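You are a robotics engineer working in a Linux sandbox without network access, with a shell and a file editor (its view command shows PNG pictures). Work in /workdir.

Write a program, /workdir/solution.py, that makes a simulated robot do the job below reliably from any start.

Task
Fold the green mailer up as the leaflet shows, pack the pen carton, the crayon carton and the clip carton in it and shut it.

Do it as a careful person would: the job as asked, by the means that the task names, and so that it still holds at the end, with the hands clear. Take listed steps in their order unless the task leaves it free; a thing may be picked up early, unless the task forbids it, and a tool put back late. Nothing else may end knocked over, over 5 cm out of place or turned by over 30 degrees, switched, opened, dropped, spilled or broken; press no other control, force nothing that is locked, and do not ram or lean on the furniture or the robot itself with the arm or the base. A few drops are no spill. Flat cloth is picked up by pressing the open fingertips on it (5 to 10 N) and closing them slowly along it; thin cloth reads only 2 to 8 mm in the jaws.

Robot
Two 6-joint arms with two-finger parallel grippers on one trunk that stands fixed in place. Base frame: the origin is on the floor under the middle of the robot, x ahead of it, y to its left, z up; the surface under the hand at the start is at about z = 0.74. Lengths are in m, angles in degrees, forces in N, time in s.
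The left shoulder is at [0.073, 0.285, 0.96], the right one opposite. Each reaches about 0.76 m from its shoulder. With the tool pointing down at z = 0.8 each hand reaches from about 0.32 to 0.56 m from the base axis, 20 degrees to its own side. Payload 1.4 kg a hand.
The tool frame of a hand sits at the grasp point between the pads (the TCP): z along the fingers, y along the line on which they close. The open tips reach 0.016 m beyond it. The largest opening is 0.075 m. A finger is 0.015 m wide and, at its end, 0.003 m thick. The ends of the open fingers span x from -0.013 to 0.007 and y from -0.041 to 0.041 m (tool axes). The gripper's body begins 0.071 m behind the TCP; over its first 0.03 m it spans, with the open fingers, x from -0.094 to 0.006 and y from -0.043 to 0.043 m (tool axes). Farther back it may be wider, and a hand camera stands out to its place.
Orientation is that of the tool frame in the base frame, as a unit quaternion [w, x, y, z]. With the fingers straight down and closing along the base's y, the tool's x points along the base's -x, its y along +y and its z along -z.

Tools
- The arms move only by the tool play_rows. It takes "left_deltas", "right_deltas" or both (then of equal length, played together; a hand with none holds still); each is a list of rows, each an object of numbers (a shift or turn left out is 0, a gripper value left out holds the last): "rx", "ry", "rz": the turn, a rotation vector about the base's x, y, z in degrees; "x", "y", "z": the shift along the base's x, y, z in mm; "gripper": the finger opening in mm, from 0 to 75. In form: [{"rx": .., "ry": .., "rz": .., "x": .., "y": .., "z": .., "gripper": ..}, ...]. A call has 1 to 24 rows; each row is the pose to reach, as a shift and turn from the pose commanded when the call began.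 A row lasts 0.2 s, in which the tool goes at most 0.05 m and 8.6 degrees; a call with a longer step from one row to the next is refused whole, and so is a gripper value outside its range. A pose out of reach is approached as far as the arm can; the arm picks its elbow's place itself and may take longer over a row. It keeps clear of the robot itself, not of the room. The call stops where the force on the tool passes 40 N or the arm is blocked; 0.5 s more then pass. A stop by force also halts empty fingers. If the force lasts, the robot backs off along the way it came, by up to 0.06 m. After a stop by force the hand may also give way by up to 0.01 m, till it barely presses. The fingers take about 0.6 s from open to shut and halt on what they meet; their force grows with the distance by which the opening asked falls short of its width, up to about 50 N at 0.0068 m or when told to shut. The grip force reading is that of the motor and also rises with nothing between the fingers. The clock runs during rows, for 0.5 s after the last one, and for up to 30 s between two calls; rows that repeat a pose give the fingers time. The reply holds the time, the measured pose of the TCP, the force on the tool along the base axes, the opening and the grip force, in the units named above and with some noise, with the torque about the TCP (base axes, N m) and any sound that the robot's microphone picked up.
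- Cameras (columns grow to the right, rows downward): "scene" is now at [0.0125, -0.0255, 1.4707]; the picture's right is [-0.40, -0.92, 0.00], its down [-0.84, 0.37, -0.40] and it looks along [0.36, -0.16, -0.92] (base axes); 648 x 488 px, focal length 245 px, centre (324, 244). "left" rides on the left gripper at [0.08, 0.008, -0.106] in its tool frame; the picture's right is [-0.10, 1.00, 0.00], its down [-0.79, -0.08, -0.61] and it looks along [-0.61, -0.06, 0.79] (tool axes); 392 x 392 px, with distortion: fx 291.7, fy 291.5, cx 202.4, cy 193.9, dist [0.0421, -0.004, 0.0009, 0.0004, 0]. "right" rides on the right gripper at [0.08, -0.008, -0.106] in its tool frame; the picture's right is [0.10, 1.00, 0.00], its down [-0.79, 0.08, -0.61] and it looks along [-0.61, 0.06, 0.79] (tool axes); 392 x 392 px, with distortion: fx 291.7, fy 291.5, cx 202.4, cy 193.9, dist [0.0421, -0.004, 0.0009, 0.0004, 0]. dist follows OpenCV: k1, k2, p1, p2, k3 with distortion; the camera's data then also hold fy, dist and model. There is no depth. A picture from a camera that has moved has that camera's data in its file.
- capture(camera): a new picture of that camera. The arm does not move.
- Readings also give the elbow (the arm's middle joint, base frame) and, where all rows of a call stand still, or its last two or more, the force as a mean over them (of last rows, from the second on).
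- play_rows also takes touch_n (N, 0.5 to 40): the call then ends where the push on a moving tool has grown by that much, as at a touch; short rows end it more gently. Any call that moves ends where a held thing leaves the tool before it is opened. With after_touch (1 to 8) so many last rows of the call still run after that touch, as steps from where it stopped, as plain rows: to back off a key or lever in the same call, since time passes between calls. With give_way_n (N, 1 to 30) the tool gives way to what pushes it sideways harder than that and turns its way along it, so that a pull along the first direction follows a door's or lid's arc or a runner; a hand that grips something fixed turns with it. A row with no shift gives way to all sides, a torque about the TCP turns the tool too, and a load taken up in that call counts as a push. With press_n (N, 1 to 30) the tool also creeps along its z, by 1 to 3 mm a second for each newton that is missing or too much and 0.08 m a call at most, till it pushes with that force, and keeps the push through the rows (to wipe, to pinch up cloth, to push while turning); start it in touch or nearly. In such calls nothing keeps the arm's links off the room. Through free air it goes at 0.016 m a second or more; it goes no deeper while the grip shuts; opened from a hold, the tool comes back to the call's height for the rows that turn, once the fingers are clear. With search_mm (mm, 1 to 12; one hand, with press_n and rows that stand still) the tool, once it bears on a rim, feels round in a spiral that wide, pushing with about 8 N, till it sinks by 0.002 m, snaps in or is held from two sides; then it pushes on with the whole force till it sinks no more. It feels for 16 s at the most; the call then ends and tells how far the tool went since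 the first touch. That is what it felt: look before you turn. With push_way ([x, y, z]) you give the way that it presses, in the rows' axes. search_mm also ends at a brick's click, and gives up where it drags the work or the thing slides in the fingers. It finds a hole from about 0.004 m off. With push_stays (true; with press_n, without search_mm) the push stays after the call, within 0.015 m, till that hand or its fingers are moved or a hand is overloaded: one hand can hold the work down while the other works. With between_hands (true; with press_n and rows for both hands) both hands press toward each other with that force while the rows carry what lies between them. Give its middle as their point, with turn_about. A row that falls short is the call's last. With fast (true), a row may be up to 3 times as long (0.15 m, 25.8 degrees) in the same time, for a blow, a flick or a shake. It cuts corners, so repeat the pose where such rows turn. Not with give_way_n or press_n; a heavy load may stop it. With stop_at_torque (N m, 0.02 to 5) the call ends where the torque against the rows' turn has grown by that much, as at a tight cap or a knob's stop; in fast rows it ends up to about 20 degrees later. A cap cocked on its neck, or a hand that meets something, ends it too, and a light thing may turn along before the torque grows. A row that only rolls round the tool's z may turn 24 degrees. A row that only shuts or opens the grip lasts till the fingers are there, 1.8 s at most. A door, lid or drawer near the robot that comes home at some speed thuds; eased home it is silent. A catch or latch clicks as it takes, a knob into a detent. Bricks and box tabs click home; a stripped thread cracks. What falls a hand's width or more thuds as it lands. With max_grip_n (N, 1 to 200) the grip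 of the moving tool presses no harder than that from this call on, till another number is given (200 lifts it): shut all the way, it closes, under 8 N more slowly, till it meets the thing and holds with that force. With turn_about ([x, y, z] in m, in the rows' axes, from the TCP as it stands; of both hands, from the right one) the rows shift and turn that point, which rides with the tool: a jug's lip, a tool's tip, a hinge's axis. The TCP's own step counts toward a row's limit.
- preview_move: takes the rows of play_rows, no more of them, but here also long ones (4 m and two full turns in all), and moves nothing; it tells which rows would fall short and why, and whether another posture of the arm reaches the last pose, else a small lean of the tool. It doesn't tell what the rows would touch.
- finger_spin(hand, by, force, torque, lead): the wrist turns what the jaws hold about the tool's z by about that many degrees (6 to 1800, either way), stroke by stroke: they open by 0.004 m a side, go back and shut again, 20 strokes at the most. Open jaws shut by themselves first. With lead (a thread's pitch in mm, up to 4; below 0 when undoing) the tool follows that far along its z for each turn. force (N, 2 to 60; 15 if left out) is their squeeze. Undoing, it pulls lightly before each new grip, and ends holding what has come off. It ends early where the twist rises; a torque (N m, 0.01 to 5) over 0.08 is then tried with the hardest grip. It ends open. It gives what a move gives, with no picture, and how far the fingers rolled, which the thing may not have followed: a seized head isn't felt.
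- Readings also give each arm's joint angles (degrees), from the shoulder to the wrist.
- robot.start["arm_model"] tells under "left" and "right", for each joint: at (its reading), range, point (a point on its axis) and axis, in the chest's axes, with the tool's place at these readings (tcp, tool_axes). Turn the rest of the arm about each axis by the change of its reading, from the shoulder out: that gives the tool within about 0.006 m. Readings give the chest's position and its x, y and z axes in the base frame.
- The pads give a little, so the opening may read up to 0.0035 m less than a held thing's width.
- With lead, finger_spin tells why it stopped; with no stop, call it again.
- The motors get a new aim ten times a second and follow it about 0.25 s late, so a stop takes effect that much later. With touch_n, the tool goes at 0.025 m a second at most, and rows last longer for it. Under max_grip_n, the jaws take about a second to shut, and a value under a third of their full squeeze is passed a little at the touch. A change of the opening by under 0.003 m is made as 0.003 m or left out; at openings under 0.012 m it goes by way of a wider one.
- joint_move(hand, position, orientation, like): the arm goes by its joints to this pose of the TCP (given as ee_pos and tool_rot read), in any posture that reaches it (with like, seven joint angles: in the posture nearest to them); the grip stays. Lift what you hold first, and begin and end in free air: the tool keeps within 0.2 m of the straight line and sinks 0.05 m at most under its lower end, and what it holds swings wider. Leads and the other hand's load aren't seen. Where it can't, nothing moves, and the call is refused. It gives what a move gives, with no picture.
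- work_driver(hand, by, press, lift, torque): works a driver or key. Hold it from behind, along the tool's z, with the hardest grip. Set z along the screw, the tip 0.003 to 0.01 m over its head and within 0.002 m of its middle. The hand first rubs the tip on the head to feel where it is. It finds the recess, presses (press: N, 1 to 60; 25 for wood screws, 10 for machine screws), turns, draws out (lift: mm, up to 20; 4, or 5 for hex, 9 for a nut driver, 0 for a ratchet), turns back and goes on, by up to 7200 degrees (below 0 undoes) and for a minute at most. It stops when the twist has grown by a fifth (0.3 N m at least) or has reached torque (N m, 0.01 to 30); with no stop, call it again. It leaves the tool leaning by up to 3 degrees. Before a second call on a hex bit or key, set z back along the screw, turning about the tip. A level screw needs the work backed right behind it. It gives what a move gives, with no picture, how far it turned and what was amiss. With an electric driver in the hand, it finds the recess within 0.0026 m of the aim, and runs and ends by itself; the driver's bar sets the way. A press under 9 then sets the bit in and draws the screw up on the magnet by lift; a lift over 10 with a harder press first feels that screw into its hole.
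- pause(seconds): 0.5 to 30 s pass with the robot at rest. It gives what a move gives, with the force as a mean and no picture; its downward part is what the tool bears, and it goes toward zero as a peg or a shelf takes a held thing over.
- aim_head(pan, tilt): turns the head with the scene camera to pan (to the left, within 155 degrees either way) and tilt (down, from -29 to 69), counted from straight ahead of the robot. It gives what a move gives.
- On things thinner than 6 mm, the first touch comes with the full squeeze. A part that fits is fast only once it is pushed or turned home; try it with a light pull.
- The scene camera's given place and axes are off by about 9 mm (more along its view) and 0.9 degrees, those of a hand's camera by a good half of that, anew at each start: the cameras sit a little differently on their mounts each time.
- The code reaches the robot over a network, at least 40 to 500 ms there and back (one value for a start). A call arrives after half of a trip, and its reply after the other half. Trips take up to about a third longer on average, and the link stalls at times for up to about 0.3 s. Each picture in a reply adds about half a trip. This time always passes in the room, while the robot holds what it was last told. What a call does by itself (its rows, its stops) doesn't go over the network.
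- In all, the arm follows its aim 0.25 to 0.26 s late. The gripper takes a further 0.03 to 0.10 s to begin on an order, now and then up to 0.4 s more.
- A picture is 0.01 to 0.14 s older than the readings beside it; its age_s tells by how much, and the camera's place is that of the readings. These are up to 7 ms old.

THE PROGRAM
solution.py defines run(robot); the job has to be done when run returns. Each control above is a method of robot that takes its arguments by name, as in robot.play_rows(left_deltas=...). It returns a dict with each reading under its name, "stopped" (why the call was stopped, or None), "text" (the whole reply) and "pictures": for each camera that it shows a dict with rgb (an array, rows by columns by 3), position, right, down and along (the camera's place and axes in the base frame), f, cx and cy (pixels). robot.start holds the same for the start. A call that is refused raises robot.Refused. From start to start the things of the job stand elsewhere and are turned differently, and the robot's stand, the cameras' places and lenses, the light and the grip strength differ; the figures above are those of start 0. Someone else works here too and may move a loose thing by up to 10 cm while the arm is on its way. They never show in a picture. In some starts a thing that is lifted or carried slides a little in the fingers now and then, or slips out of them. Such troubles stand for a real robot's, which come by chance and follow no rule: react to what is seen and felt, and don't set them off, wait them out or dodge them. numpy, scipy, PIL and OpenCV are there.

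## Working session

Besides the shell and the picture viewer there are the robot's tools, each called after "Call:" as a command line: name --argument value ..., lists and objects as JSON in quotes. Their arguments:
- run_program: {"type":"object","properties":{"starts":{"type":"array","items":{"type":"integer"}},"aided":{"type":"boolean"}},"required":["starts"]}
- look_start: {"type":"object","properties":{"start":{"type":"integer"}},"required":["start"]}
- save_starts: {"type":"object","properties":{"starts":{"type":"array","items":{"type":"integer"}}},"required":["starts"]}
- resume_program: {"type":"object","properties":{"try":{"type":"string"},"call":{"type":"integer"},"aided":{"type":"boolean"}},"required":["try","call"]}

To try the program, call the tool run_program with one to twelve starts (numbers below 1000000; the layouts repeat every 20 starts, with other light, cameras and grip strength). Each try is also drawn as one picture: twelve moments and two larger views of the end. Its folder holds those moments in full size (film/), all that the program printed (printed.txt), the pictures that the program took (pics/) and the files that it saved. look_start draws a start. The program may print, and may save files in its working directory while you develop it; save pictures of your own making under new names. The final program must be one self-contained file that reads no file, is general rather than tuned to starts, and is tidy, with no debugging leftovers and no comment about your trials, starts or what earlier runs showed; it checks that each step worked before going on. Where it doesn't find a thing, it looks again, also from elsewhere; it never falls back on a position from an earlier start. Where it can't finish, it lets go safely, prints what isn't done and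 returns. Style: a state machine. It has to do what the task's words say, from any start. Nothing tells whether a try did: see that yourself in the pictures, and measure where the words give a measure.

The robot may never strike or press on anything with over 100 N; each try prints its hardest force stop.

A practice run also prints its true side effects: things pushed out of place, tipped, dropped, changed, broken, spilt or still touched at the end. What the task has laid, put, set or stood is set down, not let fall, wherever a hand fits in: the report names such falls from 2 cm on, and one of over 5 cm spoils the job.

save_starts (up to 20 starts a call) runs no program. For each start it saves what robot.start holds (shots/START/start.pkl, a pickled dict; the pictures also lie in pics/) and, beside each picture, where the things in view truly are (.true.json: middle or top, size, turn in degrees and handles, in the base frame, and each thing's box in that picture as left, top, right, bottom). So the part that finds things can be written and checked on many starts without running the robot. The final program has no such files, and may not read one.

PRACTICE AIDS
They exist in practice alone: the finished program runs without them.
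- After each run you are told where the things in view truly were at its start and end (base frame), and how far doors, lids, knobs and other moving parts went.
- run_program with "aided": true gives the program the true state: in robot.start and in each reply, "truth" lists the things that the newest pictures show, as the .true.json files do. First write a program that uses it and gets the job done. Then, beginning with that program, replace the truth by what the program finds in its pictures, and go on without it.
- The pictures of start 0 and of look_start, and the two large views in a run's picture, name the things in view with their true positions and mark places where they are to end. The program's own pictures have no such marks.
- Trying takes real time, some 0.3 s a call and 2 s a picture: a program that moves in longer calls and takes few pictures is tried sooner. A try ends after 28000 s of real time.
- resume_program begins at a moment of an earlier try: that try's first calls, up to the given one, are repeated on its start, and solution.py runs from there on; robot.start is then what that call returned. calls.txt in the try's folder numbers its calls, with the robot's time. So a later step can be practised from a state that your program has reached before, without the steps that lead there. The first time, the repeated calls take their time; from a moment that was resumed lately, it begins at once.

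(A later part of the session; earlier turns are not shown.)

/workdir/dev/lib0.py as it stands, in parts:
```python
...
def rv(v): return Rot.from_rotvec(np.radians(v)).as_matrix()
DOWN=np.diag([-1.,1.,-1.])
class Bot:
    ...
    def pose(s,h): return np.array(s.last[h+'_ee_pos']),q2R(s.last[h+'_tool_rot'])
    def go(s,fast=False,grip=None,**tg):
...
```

```bash
cd /workdir; cat > dev/k0.py <<'EOF'
import pickle,numpy as np
from scipy.spatial.transform import Rotation as Rot
np.set_printoptions(precision=4,suppress=True,linewidth=150)
for i in (0,3,8):
  d=pickle.load(open(f'shots/{i}/start.pkl','rb'))
  for h in ('left','right'):
    m=d['arm_model'][h]
    idx=[0,1,3,4,5,6]
    P=np.array(m['point'])[idx];A=np.array(m['axis'])[idx];q=np.array(m['at'])[idx];tcp=np.array(m['tcp']);T=np.array(m['tool_axes']).T
    # bring to zero
    qq=np.array([0,0,0,0,90,0.])
    for j in range(6):
        R=Rot.from_rotvec(A[j]/np.linalg.norm(A[j])*np.radians(qq[j]-q[j])).as_matrix()
        P[j+1:]=(P[j+1:]-P[j])@R.T+P[j];A[j+1:]=A[j+1:]@R.T;tcp=R@(tcp-P[j])+P[j];T=R@T
    print(i,h);print(np.c_[P,A]);print(tcp);print(T)
EOF
python3 dev/k0.py; which gcc g++ cc; python3 -c "import matplotlib" ; python3 --version
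```

```text
0 left
[[ 0.06    0.3    -0.0409  0.      0.     -1.    ]
 [ 0.08    0.2999  0.     -0.0001  1.      0.    ]
 [ 0.08    0.2999  0.264  -0.0001  1.     -0.    ]
 [ 0.02    0.3     0.509  -0.0001  1.     -0.    ]
 [-0.0194  0.3     0.583  -1.     -0.0002  0.    ]
 [ 0.02    0.3     0.6183 -0.      0.     -1.    ]]
[0.064  0.3001 0.7493]
[[ 1.     -0.0001  0.    ]
 [ 0.0001  1.     -0.    ]
 [ 0.0001 -0.      1.    ]]
0 right
[[ 0.06   -0.3    -0.0409  0.      0.      1.    ]
 [ 0.08   -0.3    -0.      0.0001  1.      0.    ]
 [ 0.08   -0.3     0.264   0.0001  1.      0.    ]
 [ 0.0199 -0.2999  0.509   0.0001  1.     -0.    ]
 [-0.0195 -0.3     0.5831  1.     -0.0001  0.0001]
 [ 0.02   -0.3     0.6183 -0.0001  0.      1.    ]]
[ 0.0639 -0.3     0.7494]
[[ 1.      0.0002 -0.0001]
 [-0.0002  1.      0.    ]
 [ 0.0001 -0.      1.    ]]
3 left
[[ 0.06    0.3    -0.0409  0.      0.     -1.    ]
 [ 0.0801  0.3    -0.      0.      1.      0.    ]
 [ 0.08    0.3     0.264   0.      1.     -0.    ]
 [ 0.02    0.3     0.5089  0.      1.     -0.    ]
 [-0.0196  0.3     0.583  -1.      0.      0.0001]
 [ 0.0199  0.3     0.6182 -0.      0.0001 -1.    ]]
[0.064  0.3    0.7493]
[[ 1.      0.0001  0.    ]
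 [-0.      1.     -0.0001]
 [-0.      0.0001  1.    ]]
3 right
[[ 0.06   -0.3    -0.0409  0.      0.      1.    ]
 [ 0.08   -0.3     0.     -0.      1.      0.    ]
 [ 0.0799 -0.3     0.264  -0.      1.      0.    ]
 [ 0.0199 -0.3     0.5091 -0.      1.     -0.    ]
 [-0.0196 -0.3     0.5831  1.      0.      0.0001]
 [ 0.0199 -0.3     0.6184 -0.0001  0.0001  1.    ]]
[ 0.0639 -0.3     0.7495]
[[ 1.     -0.0002 -0.0001]
 [ 0.0002  1.      0.0001]
 [ 0.0001 -0.      1.    ]]
8 left
[[ 0.06    0.3    -0.0409  0.      0.     -1.    ]
 [ 0.0799  0.3    -0.      0.      1.      0.    ]
 [ 0.08    0.3     0.264   0.      1.     -0.    ]
 [ 0.02    0.3     0.509   0.      1.      0.    ]
 [-0.0196  0.3     0.5829 -1.      0.0001 -0.0001]
 [ 0.0199  0.3     0.6183  0.      0.0001 -1.    ]]
[0.0639 0.3    0.7492]
[[ 1.      0.     -0.    ]
 [-0.0001  1.     -0.0001]
 [ 0.      0.0001  1.    ]]
8 right
[[ 0.06   -0.3    -0.0409  0.      0.      1.    ]
 [ 0.08   -0.3    -0.      0.      1.      0.    ]
 [ 0.0801 -0.3     0.264   0.      1.     -0.    ]
 [ 0.0201 -0.3     0.509   0.      1.      0.    ]
 [-0.0194 -0.3     0.583   1.     -0.      0.    ]
 [ 0.0201 -0.3     0.6183 -0.0001 -0.      1.    ]]
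[ 0.064  -0.3     0.7494]
[[ 1.     -0.     -0.0001]
 [ 0.      1.     -0.    ]
 [ 0.0001  0.      1.    ]]
Python 3.13.15which: no gcc in (/usr/local/sbin:/usr/local/bin:/usr/sbin:/usr/bin:/sbin:/bin)
which: no g++ in (/usr/local/sbin:/usr/local/bin:/usr/sbin:/usr/bin:/sbin:/bin)
which: no cc in (/usr/local/sbin:/usr/local/bin:/usr/sbin:/usr/bin:/sbin:/bin)
Traceback (most recent call last):
  File "<string>", line 1, in <module>
    import matplotlib
ModuleNotFoundError: No module named 'matplotlib'
```

```bash
cd /workdir; cat > dev/kin.py <<'EOF'
import numpy as np
from scipy.spatial.transform import Rotation as Rot
PT=np.array([[0,0,0],[0.02,0,0],[0.02,0,0.264],[-0.04,0,0.509],[-0.04,0,0.583],[-0.04,0,0.6183]])
TCP0=np.array([0.004,0,0.7494])
LO=np.radians([-148,-88,2,-88,2,-118]);HI=np.radians([173,118,175,88,178,118])
Q0=np.radians([0,0,0,0,90,0])
def axrot(a,t):
    K=np.array([[0,-a[2],a[1]],[a[2],0,-a[0]],[-a[1],a[0],0]])
    return np.eye(3)+np.sin(t)*K+(1-np.cos(t))*K@K
def fk(h,q,full=False):
    s=-1 if h=='left' else 1
    AX=np.array([[0,0,s],[0,1,0],[0,1,0],[0,1,0],[s,0,0],[0,0,s]],float)
    R=np.eye(3);t=np.array([0.06,-0.3*s,0.96]);P=[];A=[]
    for j in range(6):
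        pj=R@PT[j]+t;P.append(pj);A.append(R@AX[j])
        R=R@axrot(AX[j],q[j]-Q0[j]);t=pj-R@PT[j]
    p=R@TCP0+t
    if full: return p,R,np.array(P),np.array(A)
    return p,R
def jac(h,q):
    p,R,P,A=fk(h,q,True)
    return p,R,np.vstack([np.cross(A,p-P).T,A.T])
def ik(h,p,R,q=None):
    if q is None:
        s=-1 if h=='left' else 1
        a=np.arctan2(p[1]+0.3*s,p[0]-0.06)*s
        q=np.array([a,0.6,1.5,1.0,1.57,a])
    q=np.array(q,float)
    for it in range(60):
        pp,RR,J=jac(h,q)
        e=np.r_[p-pp,Rot.from_matrix(R@RR.T).as_rotvec()]
        W=np.array([1,1,1,.2,.2,.2])
        if np.linalg.norm(e*W)<1e-5:break
        Jw=J*W[:,None]
        dq=np.linalg.solve(Jw.T@Jw+1e-4*np.eye(6),Jw.T@(e*W))
        dq*=min(1,0.4/np.abs(dq).max())
        q=np.clip(q+dq,LO,HI)
    return q,np.linalg.norm(e*W)
EOF
cat > dev/t.py <<'EOF'
import sys;sys.path.insert(0,'dev')
from kin import *;from lib0 import *
import json,cv2
np.set_printoptions(precision=4,suppress=True,linewidth=150)
print(fk('left',np.radians([48.5,25.45,79.1,74.91,90.23,48.32])))
# leaflet corners
def ray(f,u,v):
    c=json.load(open(f))
    K=np.array([[c['f'],0,c['cx']],[0,c.get('fy',c['f']),c['cy']],[0,0,1]])
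    x,y=cv2.undistortPoints(np.array([[[u,v]]],float),K,np.array(c.get('dist',[0,0,0,0,0]),float))[0,0]
    return np.array(c['position']),np.array(c['along'])+x*np.array(c['right'])+y*np.array(c['down'])
def tri(rs):
    A=0;b=0
    for o,d in rs:
        d=d/np.linalg.norm(d);M=np.eye(3)-np.outer(d,d);A=A+M;b=b+M@o
    return np.linalg.solve(A,b)
D='runs/003_start8/pics/'
print(tri([ray(D+'006_right.json',806-784,24),ray(D+'018_right.json',162,845-784),ray(D+'011_right.json',0,533-392)]))
print(tri([ray(D+'006_right.json',1081-784,68),ray(D+'013_right.json',757-392,483-392)]))
print(tri([ray(D+'006_right.json',813-784,216),ray(D+'020_right.json',534-392,1070-784)]))
for pitch in (0,20,40,60,80):
  for z in (0.76,0.85,0.95):
    r=0.3
    while ik('right',np.array([0.06+r,-0.3,z]),rv([0,-pitch,0])@DOWN)[1]<1e-3: r+=0.005
    print(pitch,z,round(r,3))
EOF
python3 dev/t.py
```

```text
(array([0.2736, 0.01  , 0.9541]), array([[-1.    ,  0.0031,  0.0093],
       [ 0.0031,  1.    , -0.0044],
       [-0.0093, -0.0044, -0.9999]]))
[ 0.5961 -0.1535  0.8081]
[0.7878 0.1388 0.7494]
[ 0.8379 -0.2557  1.0335]
0 0.76 0.495
0 0.85 0.475
0 0.95 0.42
20 0.76 0.58
20 0.85 0.565
20 0.95 0.525
40 0.76 0.66
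40 0.85 0.65
40 0.95 0.62
60 0.76 0.3
60 0.85 0.725
60 0.95 0.705
80 0.76 0.3
80 0.85 0.3
80 0.95 0.765
```

```bash
cd /workdir; cat > dev/e1.py <<'EOF'
def run(robot):
    b=Bot(robot)
    r=b.go(right=([0.33,-0.3,1.0],DOWN),left=([0.3,0.4,1.0],DOWN))
    r=robot.capture(camera='scene')
    b.go(right=([0.5,-0.1,1.0],rv([0,-50,0])@DOWN))
    for y in (0.03,-0.07,-0.17):
      for z in (1.02,0.93,0.84):
        r=b.go(right=([0.63,y,z],rv([0,-55,0])@DOWN))
        print(r['right_ee_pos'],r['stopped'])
        r=robot.capture(camera='right')
    r=b.go(right=([0.4,-0.2,1.0],DOWN))
    # look at right hand with left camera
    r=b.go(right=([0.36,-0.05,0.90],DOWN),grip=40)
    r=b.go(left=([0.36,0.25,0.93],rv([0,0,-90])@rv([0,-40,0])@DOWN))
    print(r['text'])
    r=robot.capture(camera='left')
    for a in (30,60,90):
        r=b.go(right=([0.36,-0.05,0.90],rv([0,0,a])@DOWN))
        print(r['text'])
        r=robot.capture(camera='left')
    r=b.go(right=([0.36,-0.05,0.90],rv([0,0,90])@DOWN),grip=0)
    robot.pause(seconds=1)
    r=robot.capture(camera='left')
    r=robot.capture(camera='right')
    r=b.go(right=([0.36,-0.05,0.90],rv([0,0,0])@DOWN),grip=0)
    r=robot.capture(camera='left')
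    r=b.go(right=([0.36,-0.05,0.90],rv([0,0,-40])@DOWN),grip=0)
    r=robot.capture(camera='left')
EOF
cat dev/lib0.py dev/e1.py > solution.py
cat > dev/sheet.py <<'EOF'
import sys,glob
from PIL import Image,ImageDraw
# usage: sheet.py out cols scale rot files...
out,cols,sc,rot=sys.argv[1],int(sys.argv[2]),float(sys.argv[3]),int(sys.argv[4])
fs=[]
for a in sys.argv[5:]: fs+=sorted(glob.glob(a))
ims=[]
for f in fs:
    im=Image.open(f).convert('RGB')
    if rot and im.width==im.height: im=im.rotate(180)
    im=im.resize((int(im.width*sc),int(im.height*sc)),Image.LANCZOS)
    ImageDraw.Draw(im).text((3,3),f.split('/')[-1],fill=(255,0,0)); ims.append(im)
w=max(i.width for i in ims);h=max(i.height for i in ims)
W=Image.new('RGB',(cols*w,((len(ims)+cols-1)//cols)*h))
for j,im in enumerate(ims): W.paste(im,((j%cols)*w,(j//cols)*h))
W.save(out)
EOF
```

```text
(no output)
```

Call:
run_program --starts '[10]'

```text
start 10: the program ran to its end; ended at 46 s after 39 calls; force stops 0; side effects: none; picture: runs/004_start10/film.png
truly, at the start (base frame, m): green mailer middle [0.284, -0.033, 0.741], turned -88.0 degrees; pen carton middle [0.463, 0.249, 0.748], turned -119.0 degrees; green mailer inside top [0.288, -0.033, 0.743], turned -88.0 degrees; crayon carton middle [0.335, 0.29, 0.748], turned -90.0 degrees; clip carton middle [0.304, -0.386, 0.749], turned -87.0 degrees; green mailer right outer wall middle [0.289, -0.173, 0.741], turned to -0.0 degrees (shut 90.0, open 0.0); green mailer right back ear middle [0.38, -0.155, 0.741], turned to 0.0 degrees (shut 90.0, open 0.0); green mailer right wall top middle [0.291, -0.213, 0.741], turned to 0.0 degrees (shut 90.0, open 0.0); green mailer back wall middle [0.377, -0.03, 0.741], turned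 to -0.0 degrees (shut 90.0, open 0.0); green mailer right front ear middle [0.197, -0.162, 0.741], turned to -0.0 degrees (shut 90.0, open 0.0); green mailer right inner wall middle [0.293, -0.252, 0.741], turned to 0.0 degrees (shut 90.0, open 0.0); green mailer left wall top middle [0.277, 0.146, 0.741], turned to 0.0 degrees (shut 90.0, open 0.0); green mailer left inner wall middle [0.276, 0.185, 0.741], turned to 0.0 degrees (shut 90.0, open 0.0); green mailer front wall middle [0.191, -0.037, 0.741], turned to 0.0 degrees (shut 90.0, open 0.0); green mailer left outer wall middle [0.279, 0.106, 0.741], turned to -0.0 degrees (shut 90.0, open 0.0); green mailer right lid wing middle [0.472, -0.145, 0.741], turned to 0.0 degrees (shut 90.0, open 0.0)
truly, at the end (base frame, m): green mailer middle [0.284, -0.033, 0.741], turned -88.0 degrees; pen carton middle [0.463, 0.249, 0.748], turned -119.0 degrees; green mailer inside top [0.288, -0.033, 0.743], turned -88.0 degrees; crayon carton middle [0.335, 0.29, 0.748], turned -90.0 degrees; clip carton middle [0.304, -0.386, 0.749], turned -87.0 degrees; green mailer back wall middle [0.377, -0.03, 0.741], turned to -0.0 degrees (shut 90.0, open 0.0); green mailer right back ear middle [0.38, -0.155, 0.741], turned to 0.0 degrees (shut 90.0, open 0.0); green mailer right outer wall middle [0.289, -0.173, 0.741], turned to -0.0 degrees (shut 90.0, open 0.0); green mailer right wall top middle [0.291, -0.213, 0.741], turned to 0.0 degrees (shut 90.0, open 0.0); green mailer lid middle [0.468, -0.026, 0.741], turned to -0.0 degrees (shut 90.0, open 0.0); green mailer front wall middle [0.191, -0.037, 0.741], turned to 0.0 degrees (shut 90.0, open 0.0); green mailer right lid wing middle [0.472, -0.145, 0.741], turned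 to 0.0 degrees (shut 90.0, open 0.0); green mailer right front ear middle [0.197, -0.162, 0.741], turned to -0.0 degrees (shut 90.0, open 0.0); green mailer left inner wall middle [0.276, 0.185, 0.741], turned to 0.0 degrees (shut 90.0, open 0.0); green mailer left back ear middle [0.371, 0.095, 0.741], turned to 0.0 degrees (shut 90.0, open 0.0); green mailer right inner wall middle [0.293, -0.252, 0.741], turned to 0.0 degrees (shut 90.0, open 0.0)
truly, parts that move: green mailer right outer wall turns from 90 (shut) to 0 (open) degrees: -0 at the start, -0 to -0 on the way, -0 at the end; green mailer right back ear turns from 90 (shut) to 0 (open) degrees: 0 at the start, 0 to 0 on the way, 0 at the end; green mailer right wall top turns from 90 (shut) to 0 (open) degrees: 0 at the start, 0 to 0 on the way, 0 at the end; green mailer back wall turns from 90 (shut) to 0 (open) degrees: -0 at the start, -0 to -0 on the way, -0 at the end; green mailer right front ear turns from 90 (shut) to 0 (open) degrees: -0 at the start, -0 to -0 on the way, -0 at the end; green mailer right inner wall turns from 90 (shut) to 0 (open) degrees: 0 at the start, 0 to 0 on the way, 0 at the end; green mailer left wall top turns from 90 (shut) to 0 (open) degrees: 0 at the start, 0 to 0 on the way, 0 at the end; green mailer left inner wall turns from 90 (shut) to 0 (open) degrees: 0 at the start, 0 to 0 on the way, 0 at the end
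 axes: [[1.0, 0.0, 0.0], [0.0, 1.0, 0.0], [0.0, 0.0, 1.0]]
head pan, tilt: [-8.2, 58.1]
time: 31.5
left_ee_pos: [0.3585, 0.252, 0.9319]
left_tool_rot: [0.24, 0.664, 0.667, -0.238]
left_ft_force: [-1.6, -0.8, 0.3]
left_torque: [0.01, 0.0, 0.02]
left_gripper_width: 0.075
left_grasp_force: 0.0
left_joint angles: [-4.5, 8.4, 0.0, 108.9, 66.2, 50.6, -95.6]
left_elbow: [0.118, 0.3048, 1.2208]
right_ee_pos: [0.335, -0.0769, 0.8982]
right_tool_rot: [-0.005, -0.251, 0.968, 0.0]
right_ft_force: [0.6, -0.5, 0.2]
right_torque: [-0.04, -0.03, -0.03]
right_gripper_width: 0.0399
right_grasp_force: 0.0
right_joint angles: [37.9, 30.2, 0.0, 85.1, 65.3, 89.8, 8.7]
right_elbow: [0.1798, -0.206, 1.1878]
right joints allow a turn about the tool's z of: [110.0, -130.0]
chest position: [-0.0, -0.0001, 0.96]
chest axes: [[1.0, 0.0, 0.0], [0.0, 1.0, 0.0], [0.0, 0.0, 1.0]]
head pan, tilt: [-8.2, 58.1]
time: 33.7
left_ee_pos: [0.3585, 0.2519, 0.9319]
left_tool_rot: [0.24, 0.664, 0.667, -0.238]
left_ft_force: [-1.8, -0.8, 0.0]
left_torque: [0.04, 0.01, 0.0]
left_gripper_width: 0.075
left_grasp_force: 0.1
left_joint angles: [-4.5, 8.4, 0.0, 108.9, 66.2, 50.6, -95.6]
left_elbow: [0.118, 0.3048, 1.2208]
right_ee_pos: [0.3358, -0.0748, 0.8962]
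right_tool_rot: [-0.007, -0.495, 0.869, -0.001]
right_ft_force: [3.7, 2.6, 1.0]
right_torque: [-0.02, 0.06, -0.06]
right_gripper_width: 0.0399
right_grasp_force: 0.0
right_joint angles: [41.4, 30.6, 0.0, 84.9, 65.4, 90.0, -17.9]
right_elbow: [0.176, -0.1981, 1.187]
right joints allow a turn about the tool's z of: [140.0, -100.0]
chest position: [-0.0, -0.0001, 0.96]
chest axes: [[1.0, 0.0, 0.0], [0.0, 1.0, 0.0], [0.0, 0.0, 1.0]]
head pan, tilt: [-8.2, 58.1]
time: 35.7
left_ee_pos: [0.3586, 0.2519, 0.932]
left_tool_rot: [0.24, 0.664, 0.667, -0.238]
left_ft_force: [-1.3, 0.6, -0.3]
left_torque: [0.04, -0.03, -0.04]
left_gripper_width: 0.075
left_grasp_force: 0.0
left_joint angles: [-4.5, 8.4, 0.0, 108.9, 66.2, 50.6, -95.6]
left_elbow: [0.118, 0.3048, 1.2208]
right_ee_pos: [0.3349, -0.0758, 0.8941]
right_tool_rot: [-0.012, -0.703, 0.711, -0.001]
right_ft_force: [1.6, 2.0, 0.2]
right_torque: [0.02, 0.04, -0.02]
right_gripper_width: 0.0399
right_grasp_force: 0.0
right_joint angles: [44.3, 28.3, 0.0, 89.0, 64.1, 90.1, -45.1]
right_elbow: [0.1642, -0.1989, 1.193]
right joints allow a turn about the tool's z of: [170.0, -70.0]
chest position: [-0.0, -0.0001, 0.96]
chest axes: [[1.0, 0.0, 0.0], [0.0, 1.0, 0.0], [0.0, 0.0, 1.0]]
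head pan, tilt: [-8.2, 58.1]
```

```bash
cd /workdir; head -12 runs/004_start10/printed.txt; ls runs/004_start10/pics/*.png | tr '\n' ' '; F=$(ls runs/004_start10/pics/*right.png | sed -n 2,10p); python3 dev/sheet.py v/a.png 3 1.6 1 $F; python3 dev/sheet.py v/b.png 3 1.6 1 $(ls runs/004_start10/pics/*left.png | tail -n +2) $(ls runs/004_start10/pics/*right.png | tail -1)
```

```text
[0.6073, 0.0059, 1.0295] None
[0.6023, 0.003, 0.9019] None
[0.6068, 0.0063, 0.847] None
[0.6041, -0.0921, 1.0055] None
[0.6036, -0.0928, 0.9371] None
[0.6077, -0.0927, 0.8466] None
[0.6055, -0.1965, 1.0073] None
[0.6057, -0.1967, 0.9359] None
[0.6074, -0.1954, 0.8425] None
time: 29.5
left_ee_pos: [0.3584, 0.2525, 0.932]
left_tool_rot: [0.239, 0.664, 0.667, -0.238]
runs/004_start10/pics/000_left.png runs/004_start10/pics/000_right.png runs/004_start10/pics/000_scene.png runs/004_start10/pics/002_scene.png runs/004_start10/pics/005_right.png runs/004_start10/pics/008_right.png runs/004_start10/pics/010_right.png runs/004_start10/pics/012_right.png runs/004_start10/pics/015_right.png runs/004_start10/pics/017_right.png runs/004_start10/pics/019_right.png runs/004_start10/pics/022_right.png runs/004_start10/pics/024_right.png runs/004_start10/pics/029_left.png runs/004_start10/pics/032_left.png runs/004_start10/pics/034_left.png runs/004_start10/pics/036_left.png runs/004_start10/pics/040_left.png runs/004_start10/pics/041_right.png runs/004_start10/pics/044_left.png runs/004_start10/pics/046_left.png 
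```

View /workdir/v/a.png

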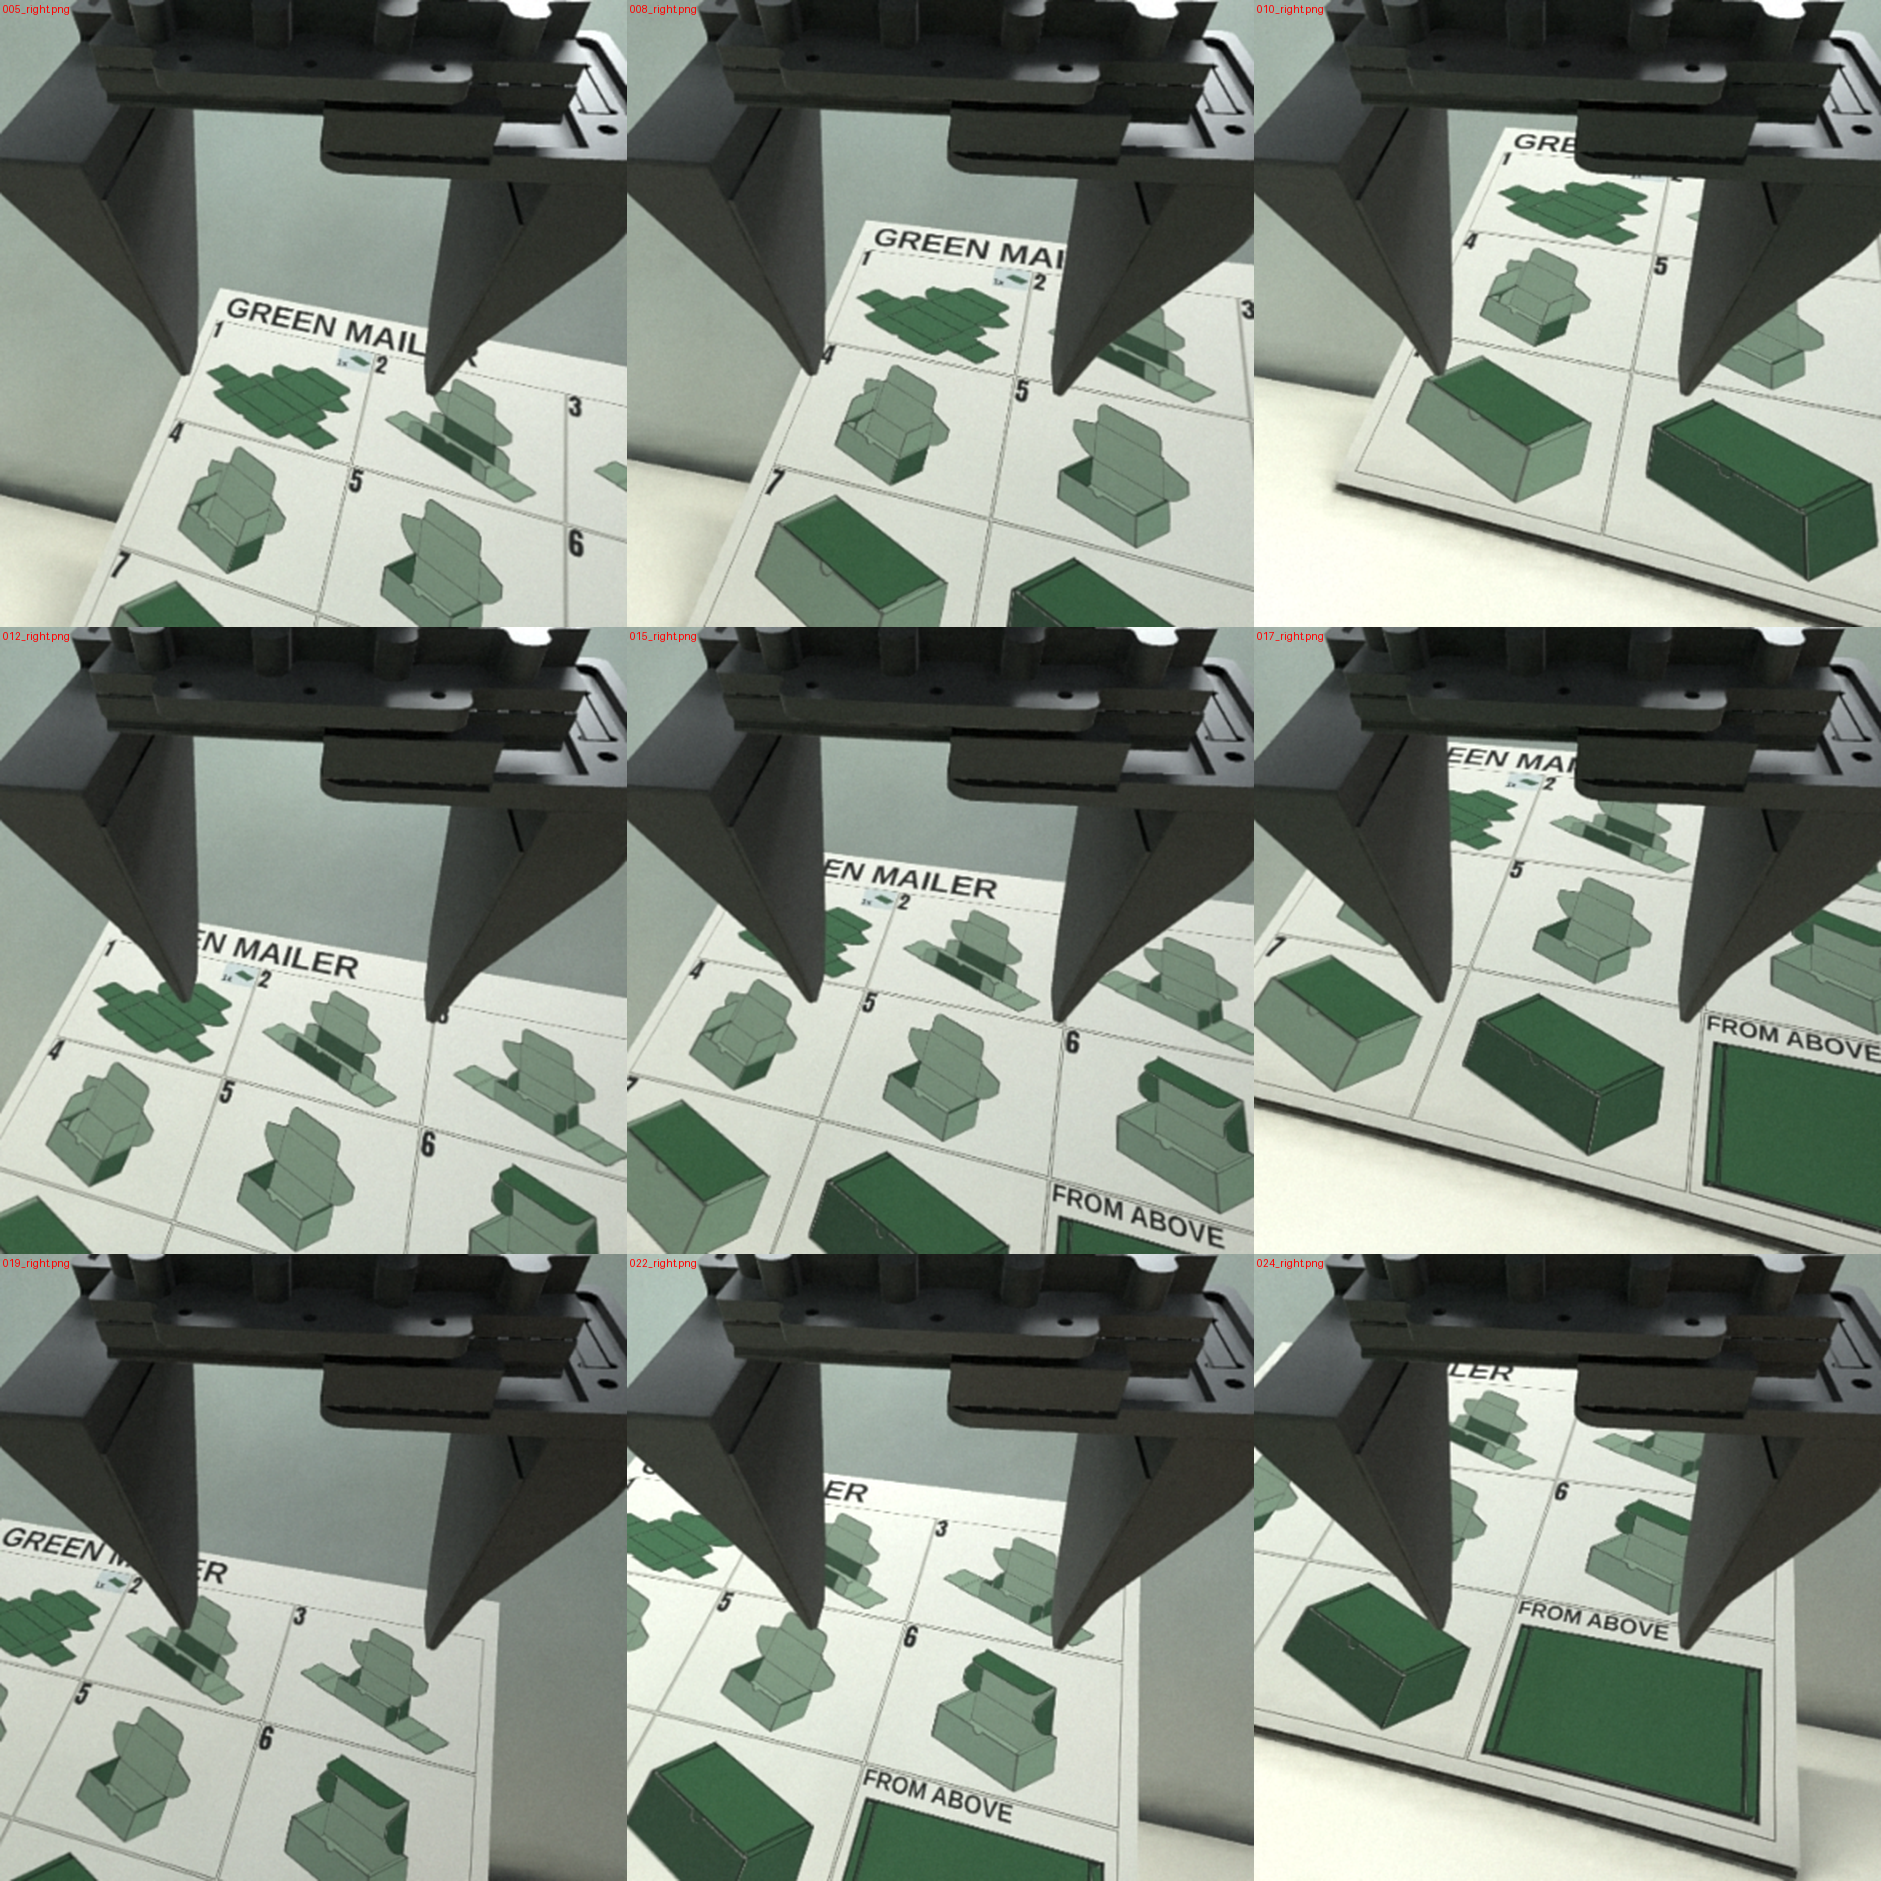

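View /workdir/v/b.png

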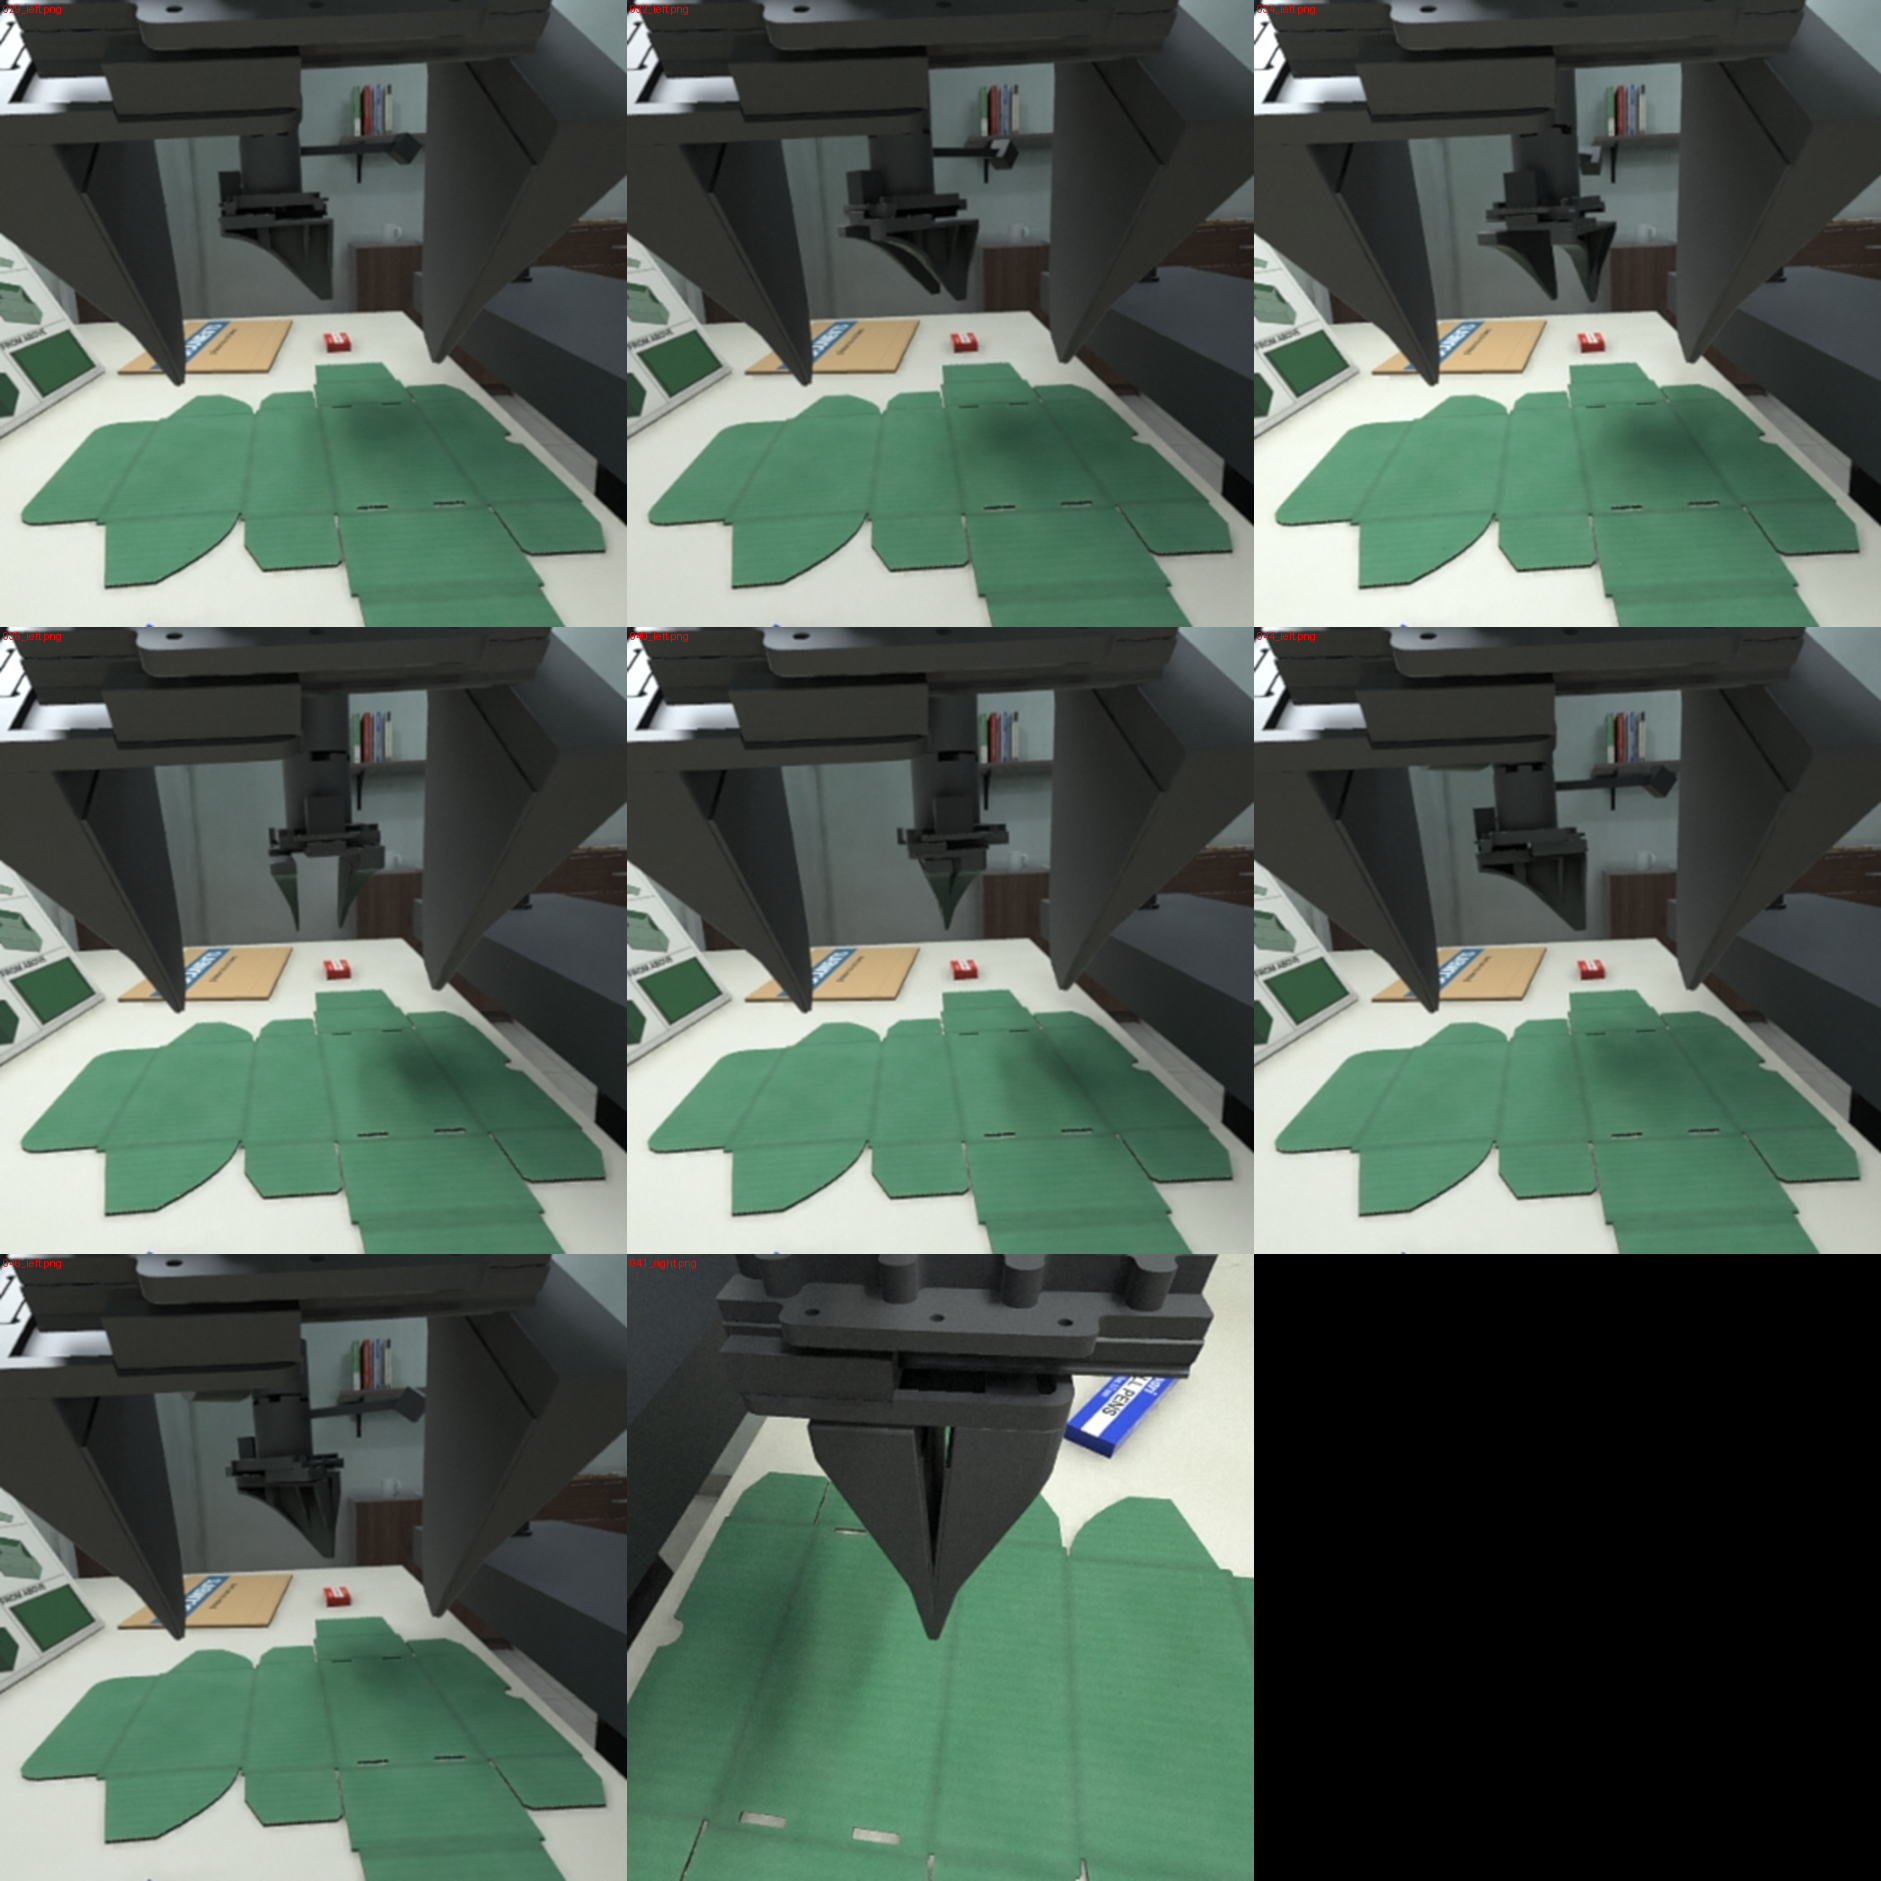

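```bash
cd /workdir
cat > dev/e1.py <<'EOF'
def run(robot):
    b=Bot(robot); L=[]
    def rec(tag,r):
        L.append((tag,{h:b.cmd[h] for h in b.cmd},r)); return r
    rec('start',robot.start)
    b.go(left=([0.3,0.42,1.0],DOWN))
    b.go(right=([0.33,-0.40,1.0],DOWN),grip=0)
    rec('scene',robot.capture(camera='scene'))
    poses=[([0.40,-0.05,0.95],[0,25,0],0),([0.45,-0.05,0.92],[0,25,0],0),([0.35,-0.05,0.86],[0,20,0],0),([0.40,-0.18,0.86],[0,25,0],0),([0.40,-0.18,0.82],[0,0,0],0),([0.38,0.02,0.84],[0,0,0],0),
      ([0.48,-0.1,0.86],[0,0,0],0),([0.48,-0.2,0.86],[0,-20,0],0),([0.37,-0.1,0.86],[0,0,0],60),([0.37,-0.1,0.86],[0,0,0],110),([0.37,-0.2,0.86],[0,-20,0],90),([0.37,-0.0,0.86],[0,0,0],-45),([0.3,-0.1,0.84],[25,0,0],0),([0.3,-0.1,0.84],[-25,0,0],0),([0.3,-0.1,0.84],[0,0,0],0)]
    for p,r_,yaw in poses:
        r=rec('go',b.go(right=(p,rv([0,0,yaw])@rv(r_)@DOWN)))
        r2=rec('pause',robot.pause(seconds=1.0))
        print(p,r['right_ee_pos'],r2['right_ee_pos'],r2['right_ft_force'])
        rec('cap',robot.capture(camera='right'))
    # small steps
    for ax in range(3):
        p=np.array([0.38,-0.15,0.85])
        b.go(right=(p,DOWN))
        out=[]
        for d in (0,2,4,6,8,10,14,10,6,2,-2,-6):
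            pp=p.copy();pp[ax]+=d/1000
            r=rec('step',b.go(right=(pp,DOWN)))
            out.append((d,round((r['right_ee_pos'][ax]-p[ax])*1000,1)))
        print(ax,out)
    # press on the base
    b.go(right=([0.373,-0.05,0.78],DOWN))
    for z in (0.77,0.765,0.76,0.755,0.75,0.745,0.74,0.73,0.72,0.71,0.70,0.72,0.74,0.76,0.78):
        r=rec('press',b.go(right=([0.373,-0.05,z],DOWN)))
        print(z,r['right_ee_pos'],r['right_ft_force'],r['stopped'])
    b.go(right=([0.33,-0.40,1.0],DOWN))
    pickle.dump(L,open('log.pkl','wb'))
EOF
cat dev/lib0.py dev/e1.py > solution.py
```

```text
(no output)
```

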